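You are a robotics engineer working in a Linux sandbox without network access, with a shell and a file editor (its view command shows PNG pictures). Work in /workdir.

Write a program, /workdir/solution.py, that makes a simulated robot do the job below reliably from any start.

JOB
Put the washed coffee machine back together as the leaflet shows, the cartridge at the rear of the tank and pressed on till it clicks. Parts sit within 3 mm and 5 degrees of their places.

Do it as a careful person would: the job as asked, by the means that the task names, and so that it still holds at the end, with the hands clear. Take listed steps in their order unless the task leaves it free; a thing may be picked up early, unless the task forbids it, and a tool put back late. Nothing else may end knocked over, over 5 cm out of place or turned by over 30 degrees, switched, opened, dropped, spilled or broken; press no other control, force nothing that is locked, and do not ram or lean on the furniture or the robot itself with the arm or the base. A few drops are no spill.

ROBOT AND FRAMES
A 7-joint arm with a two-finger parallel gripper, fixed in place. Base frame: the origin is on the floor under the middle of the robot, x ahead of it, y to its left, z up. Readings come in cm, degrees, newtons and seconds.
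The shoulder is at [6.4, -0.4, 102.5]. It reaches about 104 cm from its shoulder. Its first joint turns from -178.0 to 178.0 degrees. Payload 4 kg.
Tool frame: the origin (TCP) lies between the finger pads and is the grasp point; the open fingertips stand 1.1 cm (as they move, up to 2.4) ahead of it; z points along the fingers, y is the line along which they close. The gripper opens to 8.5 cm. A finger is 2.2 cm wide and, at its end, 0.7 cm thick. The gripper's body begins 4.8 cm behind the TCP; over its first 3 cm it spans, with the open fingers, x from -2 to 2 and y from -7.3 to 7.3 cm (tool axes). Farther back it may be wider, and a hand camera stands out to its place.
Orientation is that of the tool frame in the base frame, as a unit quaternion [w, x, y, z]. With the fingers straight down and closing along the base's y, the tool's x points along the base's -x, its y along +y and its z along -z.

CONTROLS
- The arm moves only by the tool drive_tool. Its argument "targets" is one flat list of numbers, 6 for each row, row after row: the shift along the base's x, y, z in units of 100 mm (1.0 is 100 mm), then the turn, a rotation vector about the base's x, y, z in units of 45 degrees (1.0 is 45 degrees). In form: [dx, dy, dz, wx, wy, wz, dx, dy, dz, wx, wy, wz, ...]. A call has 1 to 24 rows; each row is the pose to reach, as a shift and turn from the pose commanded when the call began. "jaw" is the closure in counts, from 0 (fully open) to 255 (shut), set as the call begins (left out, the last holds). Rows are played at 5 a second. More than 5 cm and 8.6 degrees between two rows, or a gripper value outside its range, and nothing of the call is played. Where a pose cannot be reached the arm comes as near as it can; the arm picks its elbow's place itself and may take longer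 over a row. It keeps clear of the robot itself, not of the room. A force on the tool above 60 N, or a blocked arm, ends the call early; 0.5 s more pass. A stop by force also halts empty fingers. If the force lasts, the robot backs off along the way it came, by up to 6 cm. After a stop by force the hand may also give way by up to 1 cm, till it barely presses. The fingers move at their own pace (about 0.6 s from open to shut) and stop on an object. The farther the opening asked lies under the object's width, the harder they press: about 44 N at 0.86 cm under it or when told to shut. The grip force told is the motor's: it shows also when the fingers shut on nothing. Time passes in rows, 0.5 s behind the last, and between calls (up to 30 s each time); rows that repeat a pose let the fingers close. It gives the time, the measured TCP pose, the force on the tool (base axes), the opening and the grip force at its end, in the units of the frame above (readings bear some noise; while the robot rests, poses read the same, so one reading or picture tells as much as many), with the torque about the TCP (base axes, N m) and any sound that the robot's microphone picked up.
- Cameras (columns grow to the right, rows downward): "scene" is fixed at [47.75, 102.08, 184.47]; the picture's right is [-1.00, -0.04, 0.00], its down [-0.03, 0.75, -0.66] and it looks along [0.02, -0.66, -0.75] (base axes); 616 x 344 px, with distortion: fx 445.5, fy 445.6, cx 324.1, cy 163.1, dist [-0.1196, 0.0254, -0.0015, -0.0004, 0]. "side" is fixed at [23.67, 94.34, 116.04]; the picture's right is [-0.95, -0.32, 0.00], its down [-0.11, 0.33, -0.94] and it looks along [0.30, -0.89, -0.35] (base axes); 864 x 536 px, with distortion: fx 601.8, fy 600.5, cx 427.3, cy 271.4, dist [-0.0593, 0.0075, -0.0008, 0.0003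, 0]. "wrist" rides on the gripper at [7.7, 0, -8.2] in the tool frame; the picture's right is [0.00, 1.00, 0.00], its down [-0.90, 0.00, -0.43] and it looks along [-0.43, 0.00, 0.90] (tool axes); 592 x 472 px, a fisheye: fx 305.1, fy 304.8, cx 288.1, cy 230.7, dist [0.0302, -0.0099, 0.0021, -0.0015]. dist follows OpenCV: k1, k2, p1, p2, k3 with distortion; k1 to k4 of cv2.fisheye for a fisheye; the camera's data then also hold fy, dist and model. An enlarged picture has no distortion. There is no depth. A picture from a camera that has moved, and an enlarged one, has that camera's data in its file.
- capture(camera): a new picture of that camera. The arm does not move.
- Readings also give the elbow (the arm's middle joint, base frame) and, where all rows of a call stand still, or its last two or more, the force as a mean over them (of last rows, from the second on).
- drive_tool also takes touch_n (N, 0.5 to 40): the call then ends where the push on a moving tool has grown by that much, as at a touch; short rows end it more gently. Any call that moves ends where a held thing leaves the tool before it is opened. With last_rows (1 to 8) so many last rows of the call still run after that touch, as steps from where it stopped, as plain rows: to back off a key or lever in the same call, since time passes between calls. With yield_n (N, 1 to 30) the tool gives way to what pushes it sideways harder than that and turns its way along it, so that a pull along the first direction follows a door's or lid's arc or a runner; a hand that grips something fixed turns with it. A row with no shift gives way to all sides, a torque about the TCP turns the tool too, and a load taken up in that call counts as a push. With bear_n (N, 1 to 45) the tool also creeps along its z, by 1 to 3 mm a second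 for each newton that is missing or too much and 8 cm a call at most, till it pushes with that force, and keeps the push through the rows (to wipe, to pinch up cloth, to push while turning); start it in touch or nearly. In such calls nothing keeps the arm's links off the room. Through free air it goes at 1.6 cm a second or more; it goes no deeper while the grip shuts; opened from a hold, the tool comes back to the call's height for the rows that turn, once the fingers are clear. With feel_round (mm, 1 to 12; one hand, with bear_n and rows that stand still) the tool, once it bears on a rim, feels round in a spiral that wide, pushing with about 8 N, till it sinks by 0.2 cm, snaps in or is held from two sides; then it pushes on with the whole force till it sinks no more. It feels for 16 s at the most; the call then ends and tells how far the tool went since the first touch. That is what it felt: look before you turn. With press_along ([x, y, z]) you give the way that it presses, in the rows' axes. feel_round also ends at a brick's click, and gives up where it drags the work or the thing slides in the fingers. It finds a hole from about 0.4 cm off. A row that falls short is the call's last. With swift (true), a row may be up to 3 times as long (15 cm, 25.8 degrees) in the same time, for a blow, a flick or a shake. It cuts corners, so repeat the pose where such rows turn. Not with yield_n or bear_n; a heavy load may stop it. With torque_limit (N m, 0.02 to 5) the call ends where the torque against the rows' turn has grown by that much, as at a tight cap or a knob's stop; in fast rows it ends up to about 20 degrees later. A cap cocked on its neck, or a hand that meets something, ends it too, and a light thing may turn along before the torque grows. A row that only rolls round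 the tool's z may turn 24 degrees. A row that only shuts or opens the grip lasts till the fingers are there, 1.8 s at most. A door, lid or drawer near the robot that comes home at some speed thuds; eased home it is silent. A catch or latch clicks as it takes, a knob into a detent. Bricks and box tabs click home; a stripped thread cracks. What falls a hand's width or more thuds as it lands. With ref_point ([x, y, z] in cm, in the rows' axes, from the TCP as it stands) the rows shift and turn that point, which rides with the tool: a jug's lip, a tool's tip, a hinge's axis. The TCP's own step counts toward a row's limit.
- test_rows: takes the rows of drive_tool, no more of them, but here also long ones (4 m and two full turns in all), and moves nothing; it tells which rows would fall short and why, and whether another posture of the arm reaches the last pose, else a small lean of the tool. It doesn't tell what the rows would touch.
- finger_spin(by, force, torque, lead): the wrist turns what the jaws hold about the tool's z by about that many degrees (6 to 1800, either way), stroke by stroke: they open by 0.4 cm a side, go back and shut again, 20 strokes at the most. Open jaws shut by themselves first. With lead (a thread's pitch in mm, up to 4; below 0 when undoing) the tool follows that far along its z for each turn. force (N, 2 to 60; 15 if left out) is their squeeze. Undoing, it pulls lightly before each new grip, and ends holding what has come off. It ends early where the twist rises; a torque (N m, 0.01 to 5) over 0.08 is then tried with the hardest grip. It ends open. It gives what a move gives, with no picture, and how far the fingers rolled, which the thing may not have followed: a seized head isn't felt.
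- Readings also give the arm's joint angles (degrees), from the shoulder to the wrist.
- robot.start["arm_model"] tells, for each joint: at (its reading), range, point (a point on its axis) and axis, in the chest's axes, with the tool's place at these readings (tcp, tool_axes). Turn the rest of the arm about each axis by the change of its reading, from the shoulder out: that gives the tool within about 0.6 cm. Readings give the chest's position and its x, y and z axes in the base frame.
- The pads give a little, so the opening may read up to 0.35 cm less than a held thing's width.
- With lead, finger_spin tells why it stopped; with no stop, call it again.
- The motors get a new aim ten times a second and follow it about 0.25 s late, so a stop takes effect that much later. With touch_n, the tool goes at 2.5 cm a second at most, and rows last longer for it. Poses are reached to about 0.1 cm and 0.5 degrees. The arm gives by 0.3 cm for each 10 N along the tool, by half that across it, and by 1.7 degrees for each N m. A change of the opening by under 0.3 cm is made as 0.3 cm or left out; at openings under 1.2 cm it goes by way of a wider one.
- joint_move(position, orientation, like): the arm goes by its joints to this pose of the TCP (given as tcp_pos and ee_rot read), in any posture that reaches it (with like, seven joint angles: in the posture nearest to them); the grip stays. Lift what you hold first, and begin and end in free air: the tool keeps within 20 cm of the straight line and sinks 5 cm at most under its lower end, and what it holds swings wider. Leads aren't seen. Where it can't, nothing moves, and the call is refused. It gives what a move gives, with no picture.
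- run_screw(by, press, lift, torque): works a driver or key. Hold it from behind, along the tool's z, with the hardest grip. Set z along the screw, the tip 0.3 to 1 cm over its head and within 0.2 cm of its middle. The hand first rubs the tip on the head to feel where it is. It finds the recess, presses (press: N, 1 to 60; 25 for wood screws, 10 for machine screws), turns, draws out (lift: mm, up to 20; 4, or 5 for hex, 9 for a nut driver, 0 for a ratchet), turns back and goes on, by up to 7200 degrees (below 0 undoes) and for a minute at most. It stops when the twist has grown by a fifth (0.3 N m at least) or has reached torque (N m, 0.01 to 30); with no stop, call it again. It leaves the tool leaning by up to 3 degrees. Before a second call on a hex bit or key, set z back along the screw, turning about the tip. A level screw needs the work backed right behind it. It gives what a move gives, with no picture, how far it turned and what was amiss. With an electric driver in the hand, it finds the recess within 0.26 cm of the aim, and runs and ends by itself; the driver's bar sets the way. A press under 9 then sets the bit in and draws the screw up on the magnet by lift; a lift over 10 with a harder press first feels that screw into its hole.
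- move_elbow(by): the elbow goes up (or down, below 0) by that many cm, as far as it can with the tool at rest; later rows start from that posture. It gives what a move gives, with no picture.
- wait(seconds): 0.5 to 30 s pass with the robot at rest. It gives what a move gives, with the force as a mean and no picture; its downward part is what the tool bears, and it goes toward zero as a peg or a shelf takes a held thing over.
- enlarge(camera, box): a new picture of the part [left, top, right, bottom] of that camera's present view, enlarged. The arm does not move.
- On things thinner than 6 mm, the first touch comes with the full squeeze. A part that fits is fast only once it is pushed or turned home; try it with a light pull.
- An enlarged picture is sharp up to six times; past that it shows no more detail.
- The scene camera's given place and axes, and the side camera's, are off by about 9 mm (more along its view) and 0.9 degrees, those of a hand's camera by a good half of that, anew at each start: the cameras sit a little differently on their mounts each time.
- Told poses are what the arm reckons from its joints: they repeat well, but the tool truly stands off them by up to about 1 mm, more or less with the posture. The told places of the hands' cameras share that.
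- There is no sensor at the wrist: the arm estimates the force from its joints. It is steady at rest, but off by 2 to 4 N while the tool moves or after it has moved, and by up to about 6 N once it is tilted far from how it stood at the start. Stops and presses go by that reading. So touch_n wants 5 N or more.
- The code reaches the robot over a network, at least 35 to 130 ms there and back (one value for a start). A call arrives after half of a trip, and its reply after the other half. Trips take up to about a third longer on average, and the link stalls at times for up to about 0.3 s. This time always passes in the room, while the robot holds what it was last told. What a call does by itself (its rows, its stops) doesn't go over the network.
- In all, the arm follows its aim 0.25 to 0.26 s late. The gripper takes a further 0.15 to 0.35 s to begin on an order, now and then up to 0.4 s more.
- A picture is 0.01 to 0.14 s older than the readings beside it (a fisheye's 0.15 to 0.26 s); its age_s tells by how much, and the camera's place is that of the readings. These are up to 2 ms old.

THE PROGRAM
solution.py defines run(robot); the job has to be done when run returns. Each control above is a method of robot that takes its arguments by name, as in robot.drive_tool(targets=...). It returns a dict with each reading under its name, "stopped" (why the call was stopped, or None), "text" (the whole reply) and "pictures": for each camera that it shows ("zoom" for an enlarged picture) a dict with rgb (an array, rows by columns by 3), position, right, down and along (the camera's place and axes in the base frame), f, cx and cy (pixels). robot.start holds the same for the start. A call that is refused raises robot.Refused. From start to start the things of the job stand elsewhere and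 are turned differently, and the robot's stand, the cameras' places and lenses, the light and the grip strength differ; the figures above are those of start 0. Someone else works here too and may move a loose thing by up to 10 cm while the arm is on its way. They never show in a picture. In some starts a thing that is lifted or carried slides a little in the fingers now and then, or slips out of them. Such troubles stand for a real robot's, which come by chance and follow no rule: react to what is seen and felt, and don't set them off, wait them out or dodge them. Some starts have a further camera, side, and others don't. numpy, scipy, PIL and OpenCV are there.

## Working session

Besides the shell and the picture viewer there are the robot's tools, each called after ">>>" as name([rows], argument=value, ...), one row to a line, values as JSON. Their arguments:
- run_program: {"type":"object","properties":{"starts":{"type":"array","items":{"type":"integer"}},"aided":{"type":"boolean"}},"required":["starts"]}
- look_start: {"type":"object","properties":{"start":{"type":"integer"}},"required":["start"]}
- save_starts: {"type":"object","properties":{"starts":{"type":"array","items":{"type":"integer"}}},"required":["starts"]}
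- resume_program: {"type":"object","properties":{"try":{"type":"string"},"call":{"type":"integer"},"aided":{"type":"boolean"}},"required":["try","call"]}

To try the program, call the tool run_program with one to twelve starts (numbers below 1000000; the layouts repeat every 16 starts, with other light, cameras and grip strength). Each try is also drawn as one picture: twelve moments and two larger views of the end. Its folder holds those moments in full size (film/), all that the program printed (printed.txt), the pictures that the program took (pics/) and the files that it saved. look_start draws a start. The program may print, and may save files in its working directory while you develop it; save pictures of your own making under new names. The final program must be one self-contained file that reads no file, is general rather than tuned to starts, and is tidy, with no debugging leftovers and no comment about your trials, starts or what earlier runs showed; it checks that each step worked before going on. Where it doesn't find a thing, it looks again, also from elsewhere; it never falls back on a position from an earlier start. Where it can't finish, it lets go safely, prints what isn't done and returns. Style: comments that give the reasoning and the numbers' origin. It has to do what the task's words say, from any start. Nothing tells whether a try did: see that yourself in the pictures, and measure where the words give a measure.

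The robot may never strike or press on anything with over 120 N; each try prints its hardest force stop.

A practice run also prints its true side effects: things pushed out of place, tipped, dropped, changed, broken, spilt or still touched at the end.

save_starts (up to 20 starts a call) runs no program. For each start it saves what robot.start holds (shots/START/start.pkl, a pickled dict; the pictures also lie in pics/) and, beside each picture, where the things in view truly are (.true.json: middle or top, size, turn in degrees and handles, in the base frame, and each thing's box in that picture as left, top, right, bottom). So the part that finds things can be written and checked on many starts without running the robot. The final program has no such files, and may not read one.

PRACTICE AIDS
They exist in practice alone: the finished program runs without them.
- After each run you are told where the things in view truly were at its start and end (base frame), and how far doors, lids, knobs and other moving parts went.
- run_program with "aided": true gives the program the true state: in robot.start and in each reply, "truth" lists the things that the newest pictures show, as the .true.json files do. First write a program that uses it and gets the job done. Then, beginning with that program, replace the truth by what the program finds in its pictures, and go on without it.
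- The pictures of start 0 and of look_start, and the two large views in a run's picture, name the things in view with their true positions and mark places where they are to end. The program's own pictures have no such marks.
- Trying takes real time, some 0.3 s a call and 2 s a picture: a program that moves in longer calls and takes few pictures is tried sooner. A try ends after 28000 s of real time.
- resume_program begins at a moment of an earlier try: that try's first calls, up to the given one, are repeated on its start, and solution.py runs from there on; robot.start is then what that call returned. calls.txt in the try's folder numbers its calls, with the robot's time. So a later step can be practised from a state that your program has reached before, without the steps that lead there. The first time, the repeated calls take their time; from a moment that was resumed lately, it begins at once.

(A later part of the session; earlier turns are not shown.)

```bash
cd /workdir && W=200 ./lg 016_start1 238 306 'fit |view|> |travel|< refit |sits|< settle' | cut -c1-175
```

```text
[ 238 482.1] < measure (np.float64(0.7029100191580094), np.True_) tank lid: d[0.02 0.1 0.05] yaw -0.4 tilt 0.1/0 (0.7s)
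[ 238 482.1] < next_step t[10 c0.2] machine[10 c0.0] grips [0.12 0.07 6.86]a-60w7.5/c0.6 (0.1s)
[ 239 489.7] . joint 0 [ 73.5 -22.23 92.75] F [ 0.6 0.5 -0.7] w 8.52 q [-15 58 3 36 4 79 -41] 
[ 240 491.3] . drive 5 {'jaw': 0} [ 73.49 -22.22 92.82] F [ 0.11 0.28 -0.77] w 8.52 q [-15 58 3 35 4 79 -41] 
[ 243 494.7] . drive 4 {'touch_n': 12.0} [ 73.46 -22.22 88.24] F [ 0.9 0.6 -0.3] w 8.52 q [-15 59 3 42 4 72 -42] 
[ 245 497.8] . drive 12 {'touch_n': 7.0} [ 73.8 -22.72 84.81] F [ 0.8 -0.3 -0.1] w 8.52 q [-16 61 0 43 7 69 -43] 
[ 247 500.6] . drive 10 {'touch_n': 7.0} [ 74. -23.08 82.4 ] F [ 1.5 -0.2 0. ] w 8.52 q [-16 63 0 43 6 66 -42] 
[ 248 502.5] . drive 5 {'jaw': 67} [ 74. -23.08 82.49] F [ 1.71 -0.56 1.33] w 7.28 q [-16 63 0 43 6 67 -42] 
[ 249 503.9] . drive 4 [ 74.02 -23.07 83.54] F [ 0.2 -0.2 -4. ] w 7.24 q [-16 62 0 42 6 68 -42] 
[ 250 503.9] < refit_held 0.807678728724578 jug: d[ 0.02 0.2 -0. ] yaw -0.3 tilt 0.8/1 (0.1s)
[ 250 503.9] < take jug: d[ 0.02 0.2 -0. ] yaw -0.3 tilt 0.8/1; machine: d[-0.04 0.44 -0.23] yaw 0.4 tilt 0.0/0 (2.1s)
[ 250 503.9] < next_step machine[10 c0.0] grips [0.09 0. 6.97]a-60w7.3/c0.0 (0.0s)
[ 251 506.8] . drive 9 [ 66.81 -21.01 112.29] F [ 2. 0.6 -1.7] w 7.2 q [-16 48 1 20 5 104 -38] 
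[ 252 509.1] . joint 0 [ 68.1 -7.04 112.1 ] F [ 1.1 0.5 -2. ] w 7.2 q [ -1 48 4 20 6 108 -61] 
[ 254 520.4] . drive 9 {'touch_n': 12.0} [71.37 -7.19 87.12] F [ 0. 0.2 -1.8] w 7.2 q [ -2 53 1 55 9 68 -68] 
[ 255 520.4] < refit_held 0.8218274971322993 jug: d[0.1 0.2 0.05] yaw 0.4 tilt 0.5/1 (0.1s)
[ 255 520.4] < line_up None jug: d[0.1 0.2 0.05] yaw 0.4 tilt 0.5/1; machine: d[ 0.01 0.12 -0.23] yaw 0.4 tilt 0.0/0 (0.2s)
[ 256 521.9] . drive 3 [71.4 -7.52 87.24] F [-0.5 0.2 -3.2] w 7.2 q [ -3 53 0 55 9 68 -65] 
[ 257 521.9] < refit_held 0.8484654810770168 jug: d[0.09 0.21 0.02] yaw 0.4 tilt 0.3/0 (0.1s)
[ 257 521.9] < line_up None jug: d[0.09 0.21 0.02] yaw 0.4 tilt 0.3/0; machine: d[-0.02 0.1 -0.23] yaw 0.2 tilt 0.0/0 (0.2s)
[ 258 523.3] . drive 3 [71.39 -7.49 87.17] F [ 0.7 0.3 -2.7] w 7.2 q [ -3 53 0 55 9 68 -66] 
[ 259 526.3] . drive 14 {'touch_n': 7.0} [71.43 -7.48 85.25] F [1.1 0.3 0.3] w 7.2 q [ -3 54 0 57 9 65 -65] TOUCH@12
[ 260 543.9] . drive 8 {'bear_n': 9, 'press_along': [0, 0, -1], 'feel_round': 4} [71.48 -7.33 85.26] F [ 0.51 -0.81 5.7 ] w 7.2 q [ -3 54 0 57 9 64 -62] 
[ 261 560.6] . drive 8 {'bear_n': 9, 'press_along': [0, 0, -1], 'feel_round': 7} [71.42 -7.02 85.44] F [-0.05 -1.68 5.7 ] w 7.16 q [ -2 54 1 57 9 65 -60] 
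[ 261 560.6] < lower 0.4289612304585546 (0.0s)
[ 262 562.2] . drive 4 {'touch_n': 20} [71.41 -6.53 86.44] F [ 0.4 0.6 -2.6] w 7.16 q [ -2 53 2 56 7 66 -64] 
[ 262 562.2] <! put Trouble('the jug stops 0.4 cm short')
[ 262 562.2] PRINT Trying again: the jug stops 0.4 cm short.
[ 262 562.2] < next_step machine[9 c0.0] grips [ 0.07 -0.01 7.05]a-58w7.3/c0.0 (0.0s)
[ 263 563.1] . joint 0 [71.35 -7.49 87.18] F [ 1. -0.6 -2.8] w 7.16 q [ -2 53 2 56 7 67 -64] 
[ 265 564.1] . drive 1 {'touch_n': 12.0} [71.38 -7.49 87.21] F [ 0.9 -0.3 -2.6] w 7.16 q [ -2 53 2 56 7 67 -64] 
[ 266 564.1] < refit_held 0.8404833964159296 jug: d[0.07 0.15 0.03] yaw -0.2 tilt 7.9/8 (0.1s)
[ 266 564.1] < line_up None jug: d[0.07 0.15 0.03] yaw -0.2 tilt 7.9/8; machine: d[-0. 0.08 -0.23] yaw 0.4 tilt 0.0/0 (0.1s)
[ 267 565.6] . drive 4 [71.51 -7.64 87.27] F [-0.3 -0.1 -2.9] w 7.16 q [ -7 56 -2 49 2 74 -58] 
[ 268 565.6] < refit_held 0.8313090661885848 jug: d[ 0.06 0.22 -0.01] yaw -0.4 tilt 0.4/0 (0.1s)
[ 268 565.6] < line_up None jug: d[ 0.06 0.22 -0.01] yaw -0.4 tilt 0.4/0; machine: d[ 0.01 0.14 -0.23] yaw 0.3 tilt 0.0/0 (0.2s)
[ 269 567.1] . drive 3 [71.39 -7.6 87.24] F [-0.2 0.1 -3.7] w 7.16 q [ -7 55 -2 51 2 72 -58] 
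[ 270 570.1] . drive 14 {'touch_n': 7.0} [71.52 -7.68 85.3 ] F [ 0.4 -0.6 -2.2] w 7.16 q [ -7 56 -2 51 2 70 -58] TOUCH@12
[ 271 587.3] . drive 8 {'bear_n': 9, 'press_along': [0, 0, -1], 'feel_round': 4} [71.46 -7.48 85.3 ] F [ 0.25 -1.09 5.28] w 7.16 q [ -7 56 -2 52 2 70 -55] 
[ 272 604.1] . drive 8 {'bear_n': 9, 'press_along': [0, 0, -1], 'feel_round': 7} [71.54 -7.51 85.3 ] F [-0.34 -2.22 5.31] w 7.16 q [ -7 56 -1 51 2 71 -52] 
[ 272 604.1] < lower 0.22508667915549552 (0.0s)
[ 273 605.6] . drive 4 {'touch_n': 20} [71.57 -7.55 86.75] F [-0.3 0.8 -2.9] w 7.16 q [ -6 56 0 50 1 72 -57] 
[ 273 605.6] <! put Trouble('the jug stops 0.2 cm short')
[ 273 605.6] PRINT Trying again: the jug stops 0.2 cm short.
[ 273 605.6] < next_step t[2 c0.1] t[2 c0.1] machine[2 c0.0] grips [-0.01 -0.03 7.09]a-57w7.3/c0.0 [-0.01 -0.03 7.09]a-57w7.3/c0.0 (0.2s)
[ 274 608.2] . drive 7 [ 68.41 -7.18 109.35] F [ 0.6 0.1 -4. ] w 7.16 q [ -6 50 1 20 0 108 -57] 
[ 275 612.6] . joint 0 [ 64.51 22.03 109.27] F [ 0.6 -0.3 -3.7] w 7.16 q [ 20 50 0 20 -2 109 13] 
[ 277 624.2] . drive 9 {'touch_n': 12.0} [68.7 23.37 83.81] F [-0.3 0.5 -1.8] w 7.16 q [20 59 0 48 -1 72 14] 
[ 278 624.2] < refit_held 0.8656673436886803 jug: d[-0.13 0.07 -0. ] yaw -0.3 tilt 0.2/0 (0.1s)
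[ 278 624.2] < line_up None jug: d[-0.13 0.07 -0. ] yaw -0.3 tilt 0.2/0; machine: d[-0.03 0.04 -0.23] yaw 0.4 tilt 0.0/0 (0.1s)
[ 279 625.8] . drive 3 [68.63 23.48 83.97] F [-0.1 -1.1 -2.3] w 7.16 q [20 59 0 49 -1 71 14] 
[ 280 628.3] . drive 10 {'touch_n': 7.0} [68.82 23.44 82.71] F [ 0. -0.2 -0.2] w 7.16 q [20 60 0 48 -1 70 14] TOUCH@10
[ 280 628.3] < lower 0 (0.0s)
[ 281 630.3] . drive 5 {'jaw': 3} [68.82 23.44 82.71] F [ 0.23 -0.06 -0.62] w 8.44 q [20 60 0 48 -1 70 14] 
[ 282 632.7] . drive 9 [68.78 23.29 88.73] F [ 1. 0. -1.9] w 8.44 q [20 57 0 44 -1 78 14] 
[ 282 632.7] < put jug: d[-0.14 0.16 -1.1 ] yaw 0.0 tilt 0.0/0; machine: d[-0.03 0.04 -0.23] yaw 0.4 tilt 0.0/0 (1.0s)
[ 282 632.7] < next_step t[10 c0.0] machine[10 c0.1] grips [ 0.14 -0. 6.86]a-90w7.5/c0.3 (0.0s)
[ 283 634.0] . drive 3 [68.74 23.24 92.78] F [-0.6 -0.2 -0.2] w 8.44 q [20 56 0 39 -1 84 14] 
[ 284 636.7] . joint 0 [67.52 23.56 92.9 ] F [-0.2 0.6 0.5] w 8.44 q [ 23 46 1 58 3 66 -24] 
[ 285 638.3] . drive 5 {'jaw': 0} [67.54 23.55 92.87] F [-0.25 0.52 0.45] w 8.44 q [ 23 46 1 58 3 66 -24] 
[ 287 641.1] . drive 4 {'touch_n': 12.0} [67.59 23.6 88.25] F [0.1 0.5 0.1] w 8.44 q [ 23 49 1 62 3 60 -24] 
[ 289 644.2] . drive 12 {'touch_n': 7.0} [68.31 23.57 84.82] F [0.6 0.4 0.9] w 8.4 q [ 23 52 1 63 3 56 -24] 
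[ 291 647.0] . drive 10 {'touch_n': 7.0} [68.73 23.42 82.34] F [ 0.7 -0.7 -0.9] w 8.4 q [ 22 54 1 63 3 54 -23] 
[ 292 649.0] . drive 5 {'jaw': 67} [68.82 23.54 82.42] F [-0.56 0. 0.66] w 7.4 q [ 23 54 1 63 3 54 -23] 
[ 293 650.3] . drive 4 [68.77 23.45 83.57] F [-0.1 -0.4 -3.1] w 7.28 q [ 22 53 1 62 3 55 -23] 
[ 294 650.3] < refit_held 0.879801488281744 jug: d[-0.09 0.11 0.06] yaw 0.3 tilt 0.1/0 (0.0s)
[ 294 650.3] < take jug: d[-0.09 0.11 0.06] yaw 0.3 tilt 0.1/0; machine: d[-0.03 0.04 -0.23] yaw 0.4 tilt 0.0/0 (0.5s)
[ 294 650.3] < next_step machine[10 c0.1] grips [ 0.16 -0.05 7. ]a-90w7.4/c0.0 (0.0s)
[ 295 653.6] . drive 10 [ 65.18 22.04 115.14] F [-1.1 0.6 -2.4] w 7.28 q [ 22 45 2 20 2 106 -20] 
[ 296 658.1] . joint 0 [ 64.31 -7.45 115.09] F [ 0.5 0.3 -3. ] w 7.28 q [ -2 45 2 20 10 114 -89] 
[ 298 671.0] . drive 10 {'touch_n': 12.0} [71.38 -7.64 87.12] F [ 0.4 -0.1 -2.6] w 7.28 q [ -2 57 0 47 10 77 -96] 
[ 299 671.0] < refit_held 0.7902633430840814 jug: d[ 0.02 0.12 -0.01] yaw 0.5 tilt 0.6/0 (0.1s)
[ 299 671.0] < line_up None jug: d[ 0.02 0.12 -0.01] yaw 0.5 tilt 0.6/0; machine: d[ 0.04 0.11 -0.23] yaw 0.5 tilt 0.0/0 (0.2s)
[ 300 672.4] . drive 3 [71.52 -7.57 87.16] F [-0.6 1.7 -2.7] w 7.28 q [ -2 58 1 45 10 78 -96] 
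[ 301 675.4] . drive 14 {'touch_n': 7.0} [71.67 -7.66 85.15] F [0.3 0.4 0.2] w 7.28 q [ -2 59 1 47 10 75 -97] TOUCH@12
[ 302 692.6] . drive 8 {'bear_n': 9, 'press_along': [0, 0, -1], 'feel_round': 4} [71.69 -7.23 85.29] F [ 0.37 -0.3 5.22] w 7.28 q [ -1 59 2 46 10 76 -93] 
[ 303 709.4] . drive 8 {'bear_n': 9, 'press_along': [0, 0, -1], 'feel_round': 7} [71.71 -6.93 85.46] F [-1.3 -3.26 5.36] w 7.28 q [ 0 59 3 46 8 76 -94] 
[ 303 709.4] < lower 0.5486273081036614 (0.0s)
[ 304 710.9] . drive 4 {'touch_n': 20} [72. -7.21 86.63] F [ 0.4 0.2 -3.6] w 7.28 q [ 0 58 3 46 8 76 -95] 
[ 304 710.9] <! put Trouble('the jug stops 0.5 cm short')
[ 304 710.9] PRINT Trying again: the jug stops 0.5 cm short.
[ 304 710.9] < next_step machine[10 c0.1] grips [ 0.22 -0.03 6.99]a-90w7.4/c0.0 (0.0s)
[ 305 711.8] . joint 0 [71.53 -7.57 87.12] F [ 0.6 0.3 -3.9] w 7.28 q [ -2 58 1 46 10 77 -96] 
[ 239 507.2] . drive 10 {'touch_n': 7.0} [52.69 -6.23 77.18] F [-1.1 -0.3 0.8] w 4.81 q [ -9 43 -1 101 2 36 94] 
[ 240 509.2] . drive 5 {'jaw': 176} [52.69 -6.23 77.18] F [-0.71 -0.02 0.27] w 3.89 q [ -9 43 -2 101 2 36 94] 
[ 241 510.5] . drive 4 [52.68 -6.2 78.4 ] F [-0.7 0.8 -1.9] w 3.89 q [ -9 41 -2 101 2 38 94] 
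[ 242 510.5] < refit_held 0.7297398737851469 bracket: d[ 0.03 -0.07 0.09] yaw -0.4 tilt 0.2/0 (0.1s)
[ 242 510.5] < take bracket: d[ 0.03 -0.07 0.09] yaw -0.4 tilt 0.2/0; machine: d[ 0.12 -0.05 0.06] yaw 0.6 tilt 0.0/0 (2.0s)
[ 242 510.5] < next_step machine[0 c1.0] grips [0.02 0.02 0.84]a91w3.9/c0.0 (0.0s)
[ 243 512.9] . drive 7 [ 52.68 -6.27 100.85] F [-1.1 1.6 -1.5] w 3.89 q [-9 24 -2 84 1 72 95] 
[ 244 515.5] . joint 0 [ 67.48 3.44 100.72] F [-1.1 1. -0.5] w 3.89 q [ 2 46 -1 45 1 90 87] 
[ 246 518.8] . drive 4 {'touch_n': 12.0} [67.4 3.39 95.42] F [-0.5 1. -0.7] w 3.89 q [ 2 46 -2 53 1 81 86] 
[ 247 518.8] < refit_held 0.6882997405819042 bracket: d[ 0.03 -0.09 0.09] yaw 0.4 tilt 0.0/0 (0.1s)
[ 247 518.8] < line_up None bracket: d[ 0.03 -0.09 0.09] yaw 0.4 tilt 0.0/0; machine: d[ 0.09 -0.15 0.06] yaw 0.6 tilt 0.0/0 (0.4s)
[ 248 520.3] . drive 3 [67.41 3.4 95.32] F [-1.6 3.2 1.1] w 3.89 q [ 2 46 -2 53 1 80 87] 
[ 249 525.0] . drive 22 {'touch_n': 7.0} [67.4 3.35 91.19] F [-1.5 0.5 0.5] w 3.89 q [ 2 48 -2 58 1 74 86] TOUCH@21
[ 249 525.0] < lower 0 (0.0s)
[ 250 527.0] . drive 5 {'jaw': 117} [67.49 3.28 91.18] F [-1.5 0.72 0.82] w 4.64 q [ 2 48 -2 58 1 74 86] 
[ 251 528.8] . drive 6 [67.44 3.28 94.23] F [-1.8 2.3 -2.3] w 4.64 q [ 2 47 -2 54 1 79 86] 
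[ 251 528.8] < put bracket: d[ 0.07 -0.14 -4.15] yaw 0.6 tilt 0.0/0; machine: d[ 0.09 -0.15 0.06] yaw 0.6 tilt 0.0/0 (0.9s)
[ 252 528.8] < measure (np.float64(0.648643735264024), np.True_) bracket: d[ 0.03 -0.14 0.06] yaw 0.4 tilt 0.9/1 (0.8s)
[ 253 530.9] . drive 3 [67.4 3.28 99.7 ] F [-0.9 1.1 -1.7] w 4.64 q [ 2 46 -2 47 1 88 86] 
[ 254 536.5] . joint 0 [ 61.4 -1.33 107.3 ] F [-2.3 1.2 -1.2] w 4.64 q [ 0 25 1 70 2 73 -9] 
[ 255 538.7] . drive 5 {'jaw': 0} [ 61.4 -1.33 107.3 ] F [-2.37 1.26 -1.14] w 8.51 q [ 0 25 1 70 2 73 -9] 
[ 256 539.4] . drive 1 {'touch_n': 12.0} [ 61.36 -1.34 107.42] F [ 0.8 1.4 -1.1] w 8.51 q [ 0 26 1 69 1 74 -10] 
[ 258 542.3] . joint 0 [ 58.02 2.66 104.86] F [-0.3 1.9 -1.9] w 8.51 q [21 17 -1 98 42 55 10] 
[ 259 543.1] . drive 1 {'touch_n': 12.0} [ 58.02 2.66 104.87] F [ 1.2 0.5 -2.4] w 8.51 q [21 17 -1 98 42 54 10] 
[ 261 545.9] . joint 0 [ 54.22 -2.43 100.09] F [-1.1 1.5 -0.5] w 8.51 q [ 1 19 2 93 3 58 -12] 
[ 262 548.7] . joint 0 [ 59.45 -6.59 105.9 ] F [-1.4 1.1 1. ] w 8.51 q [-23 21 2 87 -36 63 -34] 
[ 263 549.4] . drive 1 {'touch_n': 12.0} [ 59.44 -6.58 105.89] F [-0.7 1.1 1.2] w 8.51 q [-23 21 2 87 -36 63 -34] 
[ 264 549.4] < measure (np.float64(0.6826595788584245), np.True_) bracket: d[ 0.02 -0.06 0.09] yaw 0.2 tilt 0.6/1 (0.4s)
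[ 264 549.4] < next_step t[10 c0.0] machine[10 c0.0] grips [3.86 0. 3.53]a0w0.5/c0.0 (0.2s)
[ 265 556.4] . joint 0 [ 47.67 -26.36 91.16] F [ 0.4 2.7 -1.1] w 8.51 q [-35 27 1 98 -9 47 -47] 
[ 266 558.8] . drive 5 {'jaw': 213} [ 47.66 -26.36 91.28] F [ 0.21 1.19 -1.49] w 1.44 q [-35 27 1 98 -9 47 -47] 
[ 268 561.9] . drive 4 {'touch_n': 12.0} [ 47.75 -26.31 85.86] F [-2. 1.5 -0.5] w 1.44 q [-35 32 1 101 -10 39 -46] 
[ 270 565.0] . drive 12 {'touch_n': 7.0} [ 48.29 -26.34 82.44] F [-1.3 1.6 -0.8] w 1.44 q [-36 36 0 103 -11 34 -44] 
[ 272 567.8] . drive 10 {'touch_n': 7.0} [ 48.7 -26.24 79.95] F [-1.2 0.8 -0.8] w 1.44 q [-35 39 0 103 -11 31 -44] 
[ 273 569.7] . drive 5 {'jaw': 255} [ 48.8 -26.28 80.25] F [-0.51 1.46 2.01] w 0.68 q [-35 38 0 103 -12 30 -44] 
[ 274 571.1] . drive 4 [ 48.76 -26.24 81.24] F [-0.5 1.8 -2. ] w 0.65 q [-35 38 1 102 -11 33 -45] 
[ 275 571.1] < refit_held 0.8641270580363698 basket: d[0.04 0. 0.09] yaw 0.0 tilt 2.9/3 (0.1s)
[ 275 571.1] < take basket: d[0.04 0. 0.09] yaw 0.0 tilt 2.9/3; machine: d[ 0.05 -0.08 0.06] yaw 0.5 tilt 0.0/0 (0.9s)
[ 275 571.1] < next_step machine[13 c0.0] grips [ 3.8 -0.02 3.64]a0w0.7/c0.0 (0.0s)
[ 276 573.5] . drive 7 [ 48.7 -26.21 104.08] F [ 0.6 3.3 -1.3] w 0.65 q [-33 21 3 82 -7 69 -51] 
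[ 277 576.1] . joint 0 [ 62.99 -4.46 103.62] F [-3. 1.2 -2.4] w 0.65 q [ -6 28 -1 73 -1 66 -85] 
[ 279 580.2] . drive 4 {'touch_n': 12.0} [62.9 -4.51 96.17] F [-0.6 1.5 -1. ] w 0.65 q [ -5 31 0 82 -1 54 -85] 
[ 280 580.2] < refit_held 0.8869544945782846 basket: d[ 0.04 -0. 0.13] yaw 0.0 tilt 0.4/1 (0.1s)
[ 280 580.2] < line_up None basket: d[ 0.04 -0. 0.13] yaw 0.0 tilt 0.4/1; bracket: d[ 0.07 -0.02 0.1 ] yaw 0.3 tilt 0.5/1 (0.4s)
[ 281 581.9] . drive 3 [62.97 -4.45 96.19] F [-1.8 2.5 -0.1] w 0.65 q [ -5 31 0 82 -1 55 -85] 
[ 282 585.7] . drive 17 {'touch_n': 7.0} [63.04 -4.47 93.33] F [-2.6 1.2 1.3] w 0.65 q [ -6 32 0 86 -2 48 -84] TOUCH@16
[ 282 585.7] < lower 0 (0.0s)
[ 283 587.6] . drive 5 {'jaw': 213} [63.02 -4.43 93.32] F [-1.73 2.02 0.46] w 1.4 q [ -5 32 0 86 -1 49 -85] 
[ 284 589.4] . drive 6 [62.33 -4.4 96.23] F [-0.1 1.4 -1.7] w 1.4 q [ -5 30 0 84 -1 53 -85] 
[ 284 589.4] < put basket: d[ 0.14 0.08 -2.67] yaw 0.0 tilt 0.0/1; machine: d[ 0.1 -0.02 0.06] yaw 0.3 tilt 0.0/0 (1.0s)
[ 285 589.4] < measure (np.float64(0.8946066804315378), np.True_) basket: d[ 0.05 -0.05 0.03] yaw 0.0 tilt 1.2/1 (0.1s)
[ 285 589.4] < next_step t[0 c0.0] machine[0 c0.1] grips [0. 0. 2.3]a90w1.4/c0.0 (0.4s)
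[ 286 591.5] . drive 3 [ 62.34 -4.43 100.29] F [-0.4 1.6 -0.4] w 1.4 q [ -5 28 1 80 -1 59 -85] 
[ 287 593.7] . joint 0 [ 64.22 -22.49 96.98] F [-3. 2.1 -0.7] w 1.4 q [-21 48 0 48 0 85 -86] 
[ 288 595.7] . drive 5 {'jaw': 183} [ 64.22 -22.49 97.01] F [-2.96 2.11 -0.26] w 2.39 q [-21 48 0 48 0 85 -86] 
[ 291 601.9] . drive 6 {'touch_n': 12.0} [ 64.31 -22.49 84.79] F [-1.4 2.2 0.4] w 2.39 q [-21 53 0 60 0 67 -86] 
[ 293 605.0] . drive 12 {'touch_n': 7.0} [ 64.21 -22.35 81.3 ] F [-1.4 0.8 -0.9] w 2.39 q [-21 55 1 62 0 63 -86] 
[ 295 607.8] . drive 10 {'touch_n': 7.0} [ 64.21 -22.38 78.75] F [-0.3 0.3 0.4] w 2.39 q [-21 56 1 64 -1 59 -86] 
[ 296 609.9] . drive 5 {'jaw': 249} [ 64.21 -22.38 78.77] F [-0.2 0.27 0.56] w 1.37 q [-21 56 1 64 -1 59 -86] 
[ 297 611.3] . drive 4 [ 64.25 -22.38 80.02] F [ 1.4 0.8 -1.8] w 1.37 q [-21 56 1 64 -1 60 -86] 
[ 298 611.3] < refit_held 0.893875392767885 mesh: d[0.06 0.05 0.08] yaw 0.0 tilt 0.4/0 (0.1s)
[ 298 611.3] < take mesh: d[0.06 0.05 0.08] yaw 0.0 tilt 0.4/0; machine: d[ 0.1 -0.05 0.06] yaw 0.1 tilt 0.0/0 (1.5s)
[ 298 611.3] < next_step machine[0 c0.1] grips [-0.04 -0.02 2.25]a90w1.4/c0.0 (0.0s)
[ 299 613.7] . drive 7 [ 64.26 -22.41 102.42] F [-0.2 0.8 0.5] w 1.37 q [-21 47 1 39 -1 94 -87] 
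[ 300 616.0] . joint 0 [ 67.34 -4.48 102.34] F [-1. 1.9 0.7] w 1.37 q [ -4 45 -1 43 1 92 -87] 
[ 302 619.1] . drive 3 {'touch_n': 12.0} [67.34 -4.46 99.34] F [-1.5 1.4 -1.5] w 1.37 q [ -4 46 -1 47 1 88 -87] 
[ 303 619.1] < refit_held 0.9140192208886957 mesh: d[ 0.02 -0.05 0.1 ] yaw 0.0 tilt 0.5/1 (0.0s)
[ 303 619.1] < line_up None mesh: d[ 0.02 -0.05 0.1 ] yaw 0.0 tilt 0.5/1; basket: d[ 0.02 -0.08 0.03] yaw 0.0 tilt 0.8/1 (0.3s)
[ 304 620.6] . drive 3 [67.32 -4.47 99.35] F [-2.3 2.3 -0.7] w 1.37 q [ -4 45 -1 48 1 86 -87] 
[ 305 626.0] . drive 24 {'touch_n': 7.0} [67.39 -4.5 93.6 ] F [-1.9 1.3 -1.4] w 1.37 q [ -4 47 0 56 1 77 -87] 
[ 306 628.0] . drive 9 {'touch_n': 7.0} [67.33 -4.46 92.49] F [-0.7 1.7 3.3] w 1.37 q [ -4 47 0 56 0 76 -88] TOUCH@7
[ 306 628.0] < lower 0 (0.0s)
```

```bash
cd /workdir && wc -l src/*.py && ls && cat lg dv
```

```text
   240 src/a_geometry.py
   231 src/b_parts.py
   411 src/c_vision.py
   210 src/d_arm.py
   146 src/e_scene.py
   199 src/f_plan.py
   347 src/g_look.py
   366 src/h_job.py
  2150 total
base.py
build.py
dev
dump.py
dv
explore1.py
explore2.py
explore3.py
explore4.py
explore5.py
lg
mont.py
pics
runs
shots
solution.py
src
start0
tmp
#!/bin/sh
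# lg RUN FROM TO [pattern to drop] : log lines between these calls
awk -v a=$2 -v b=$3 '{n=substr($0,2,4)+0; if (n>=a && n<=b) print}' /workdir/runs/$1*/log.txt | grep -Ev "${4:-^$}" | sed 's/stopped in row \([0-9]*\): the force on the tool changed.*/TOUCH@\1/; s/  */ /g' | cut -c1-${W:-190}
#!/bin/sh
cd /workdir && python3 build.py dev/truthpose.py dev/spy.py
```

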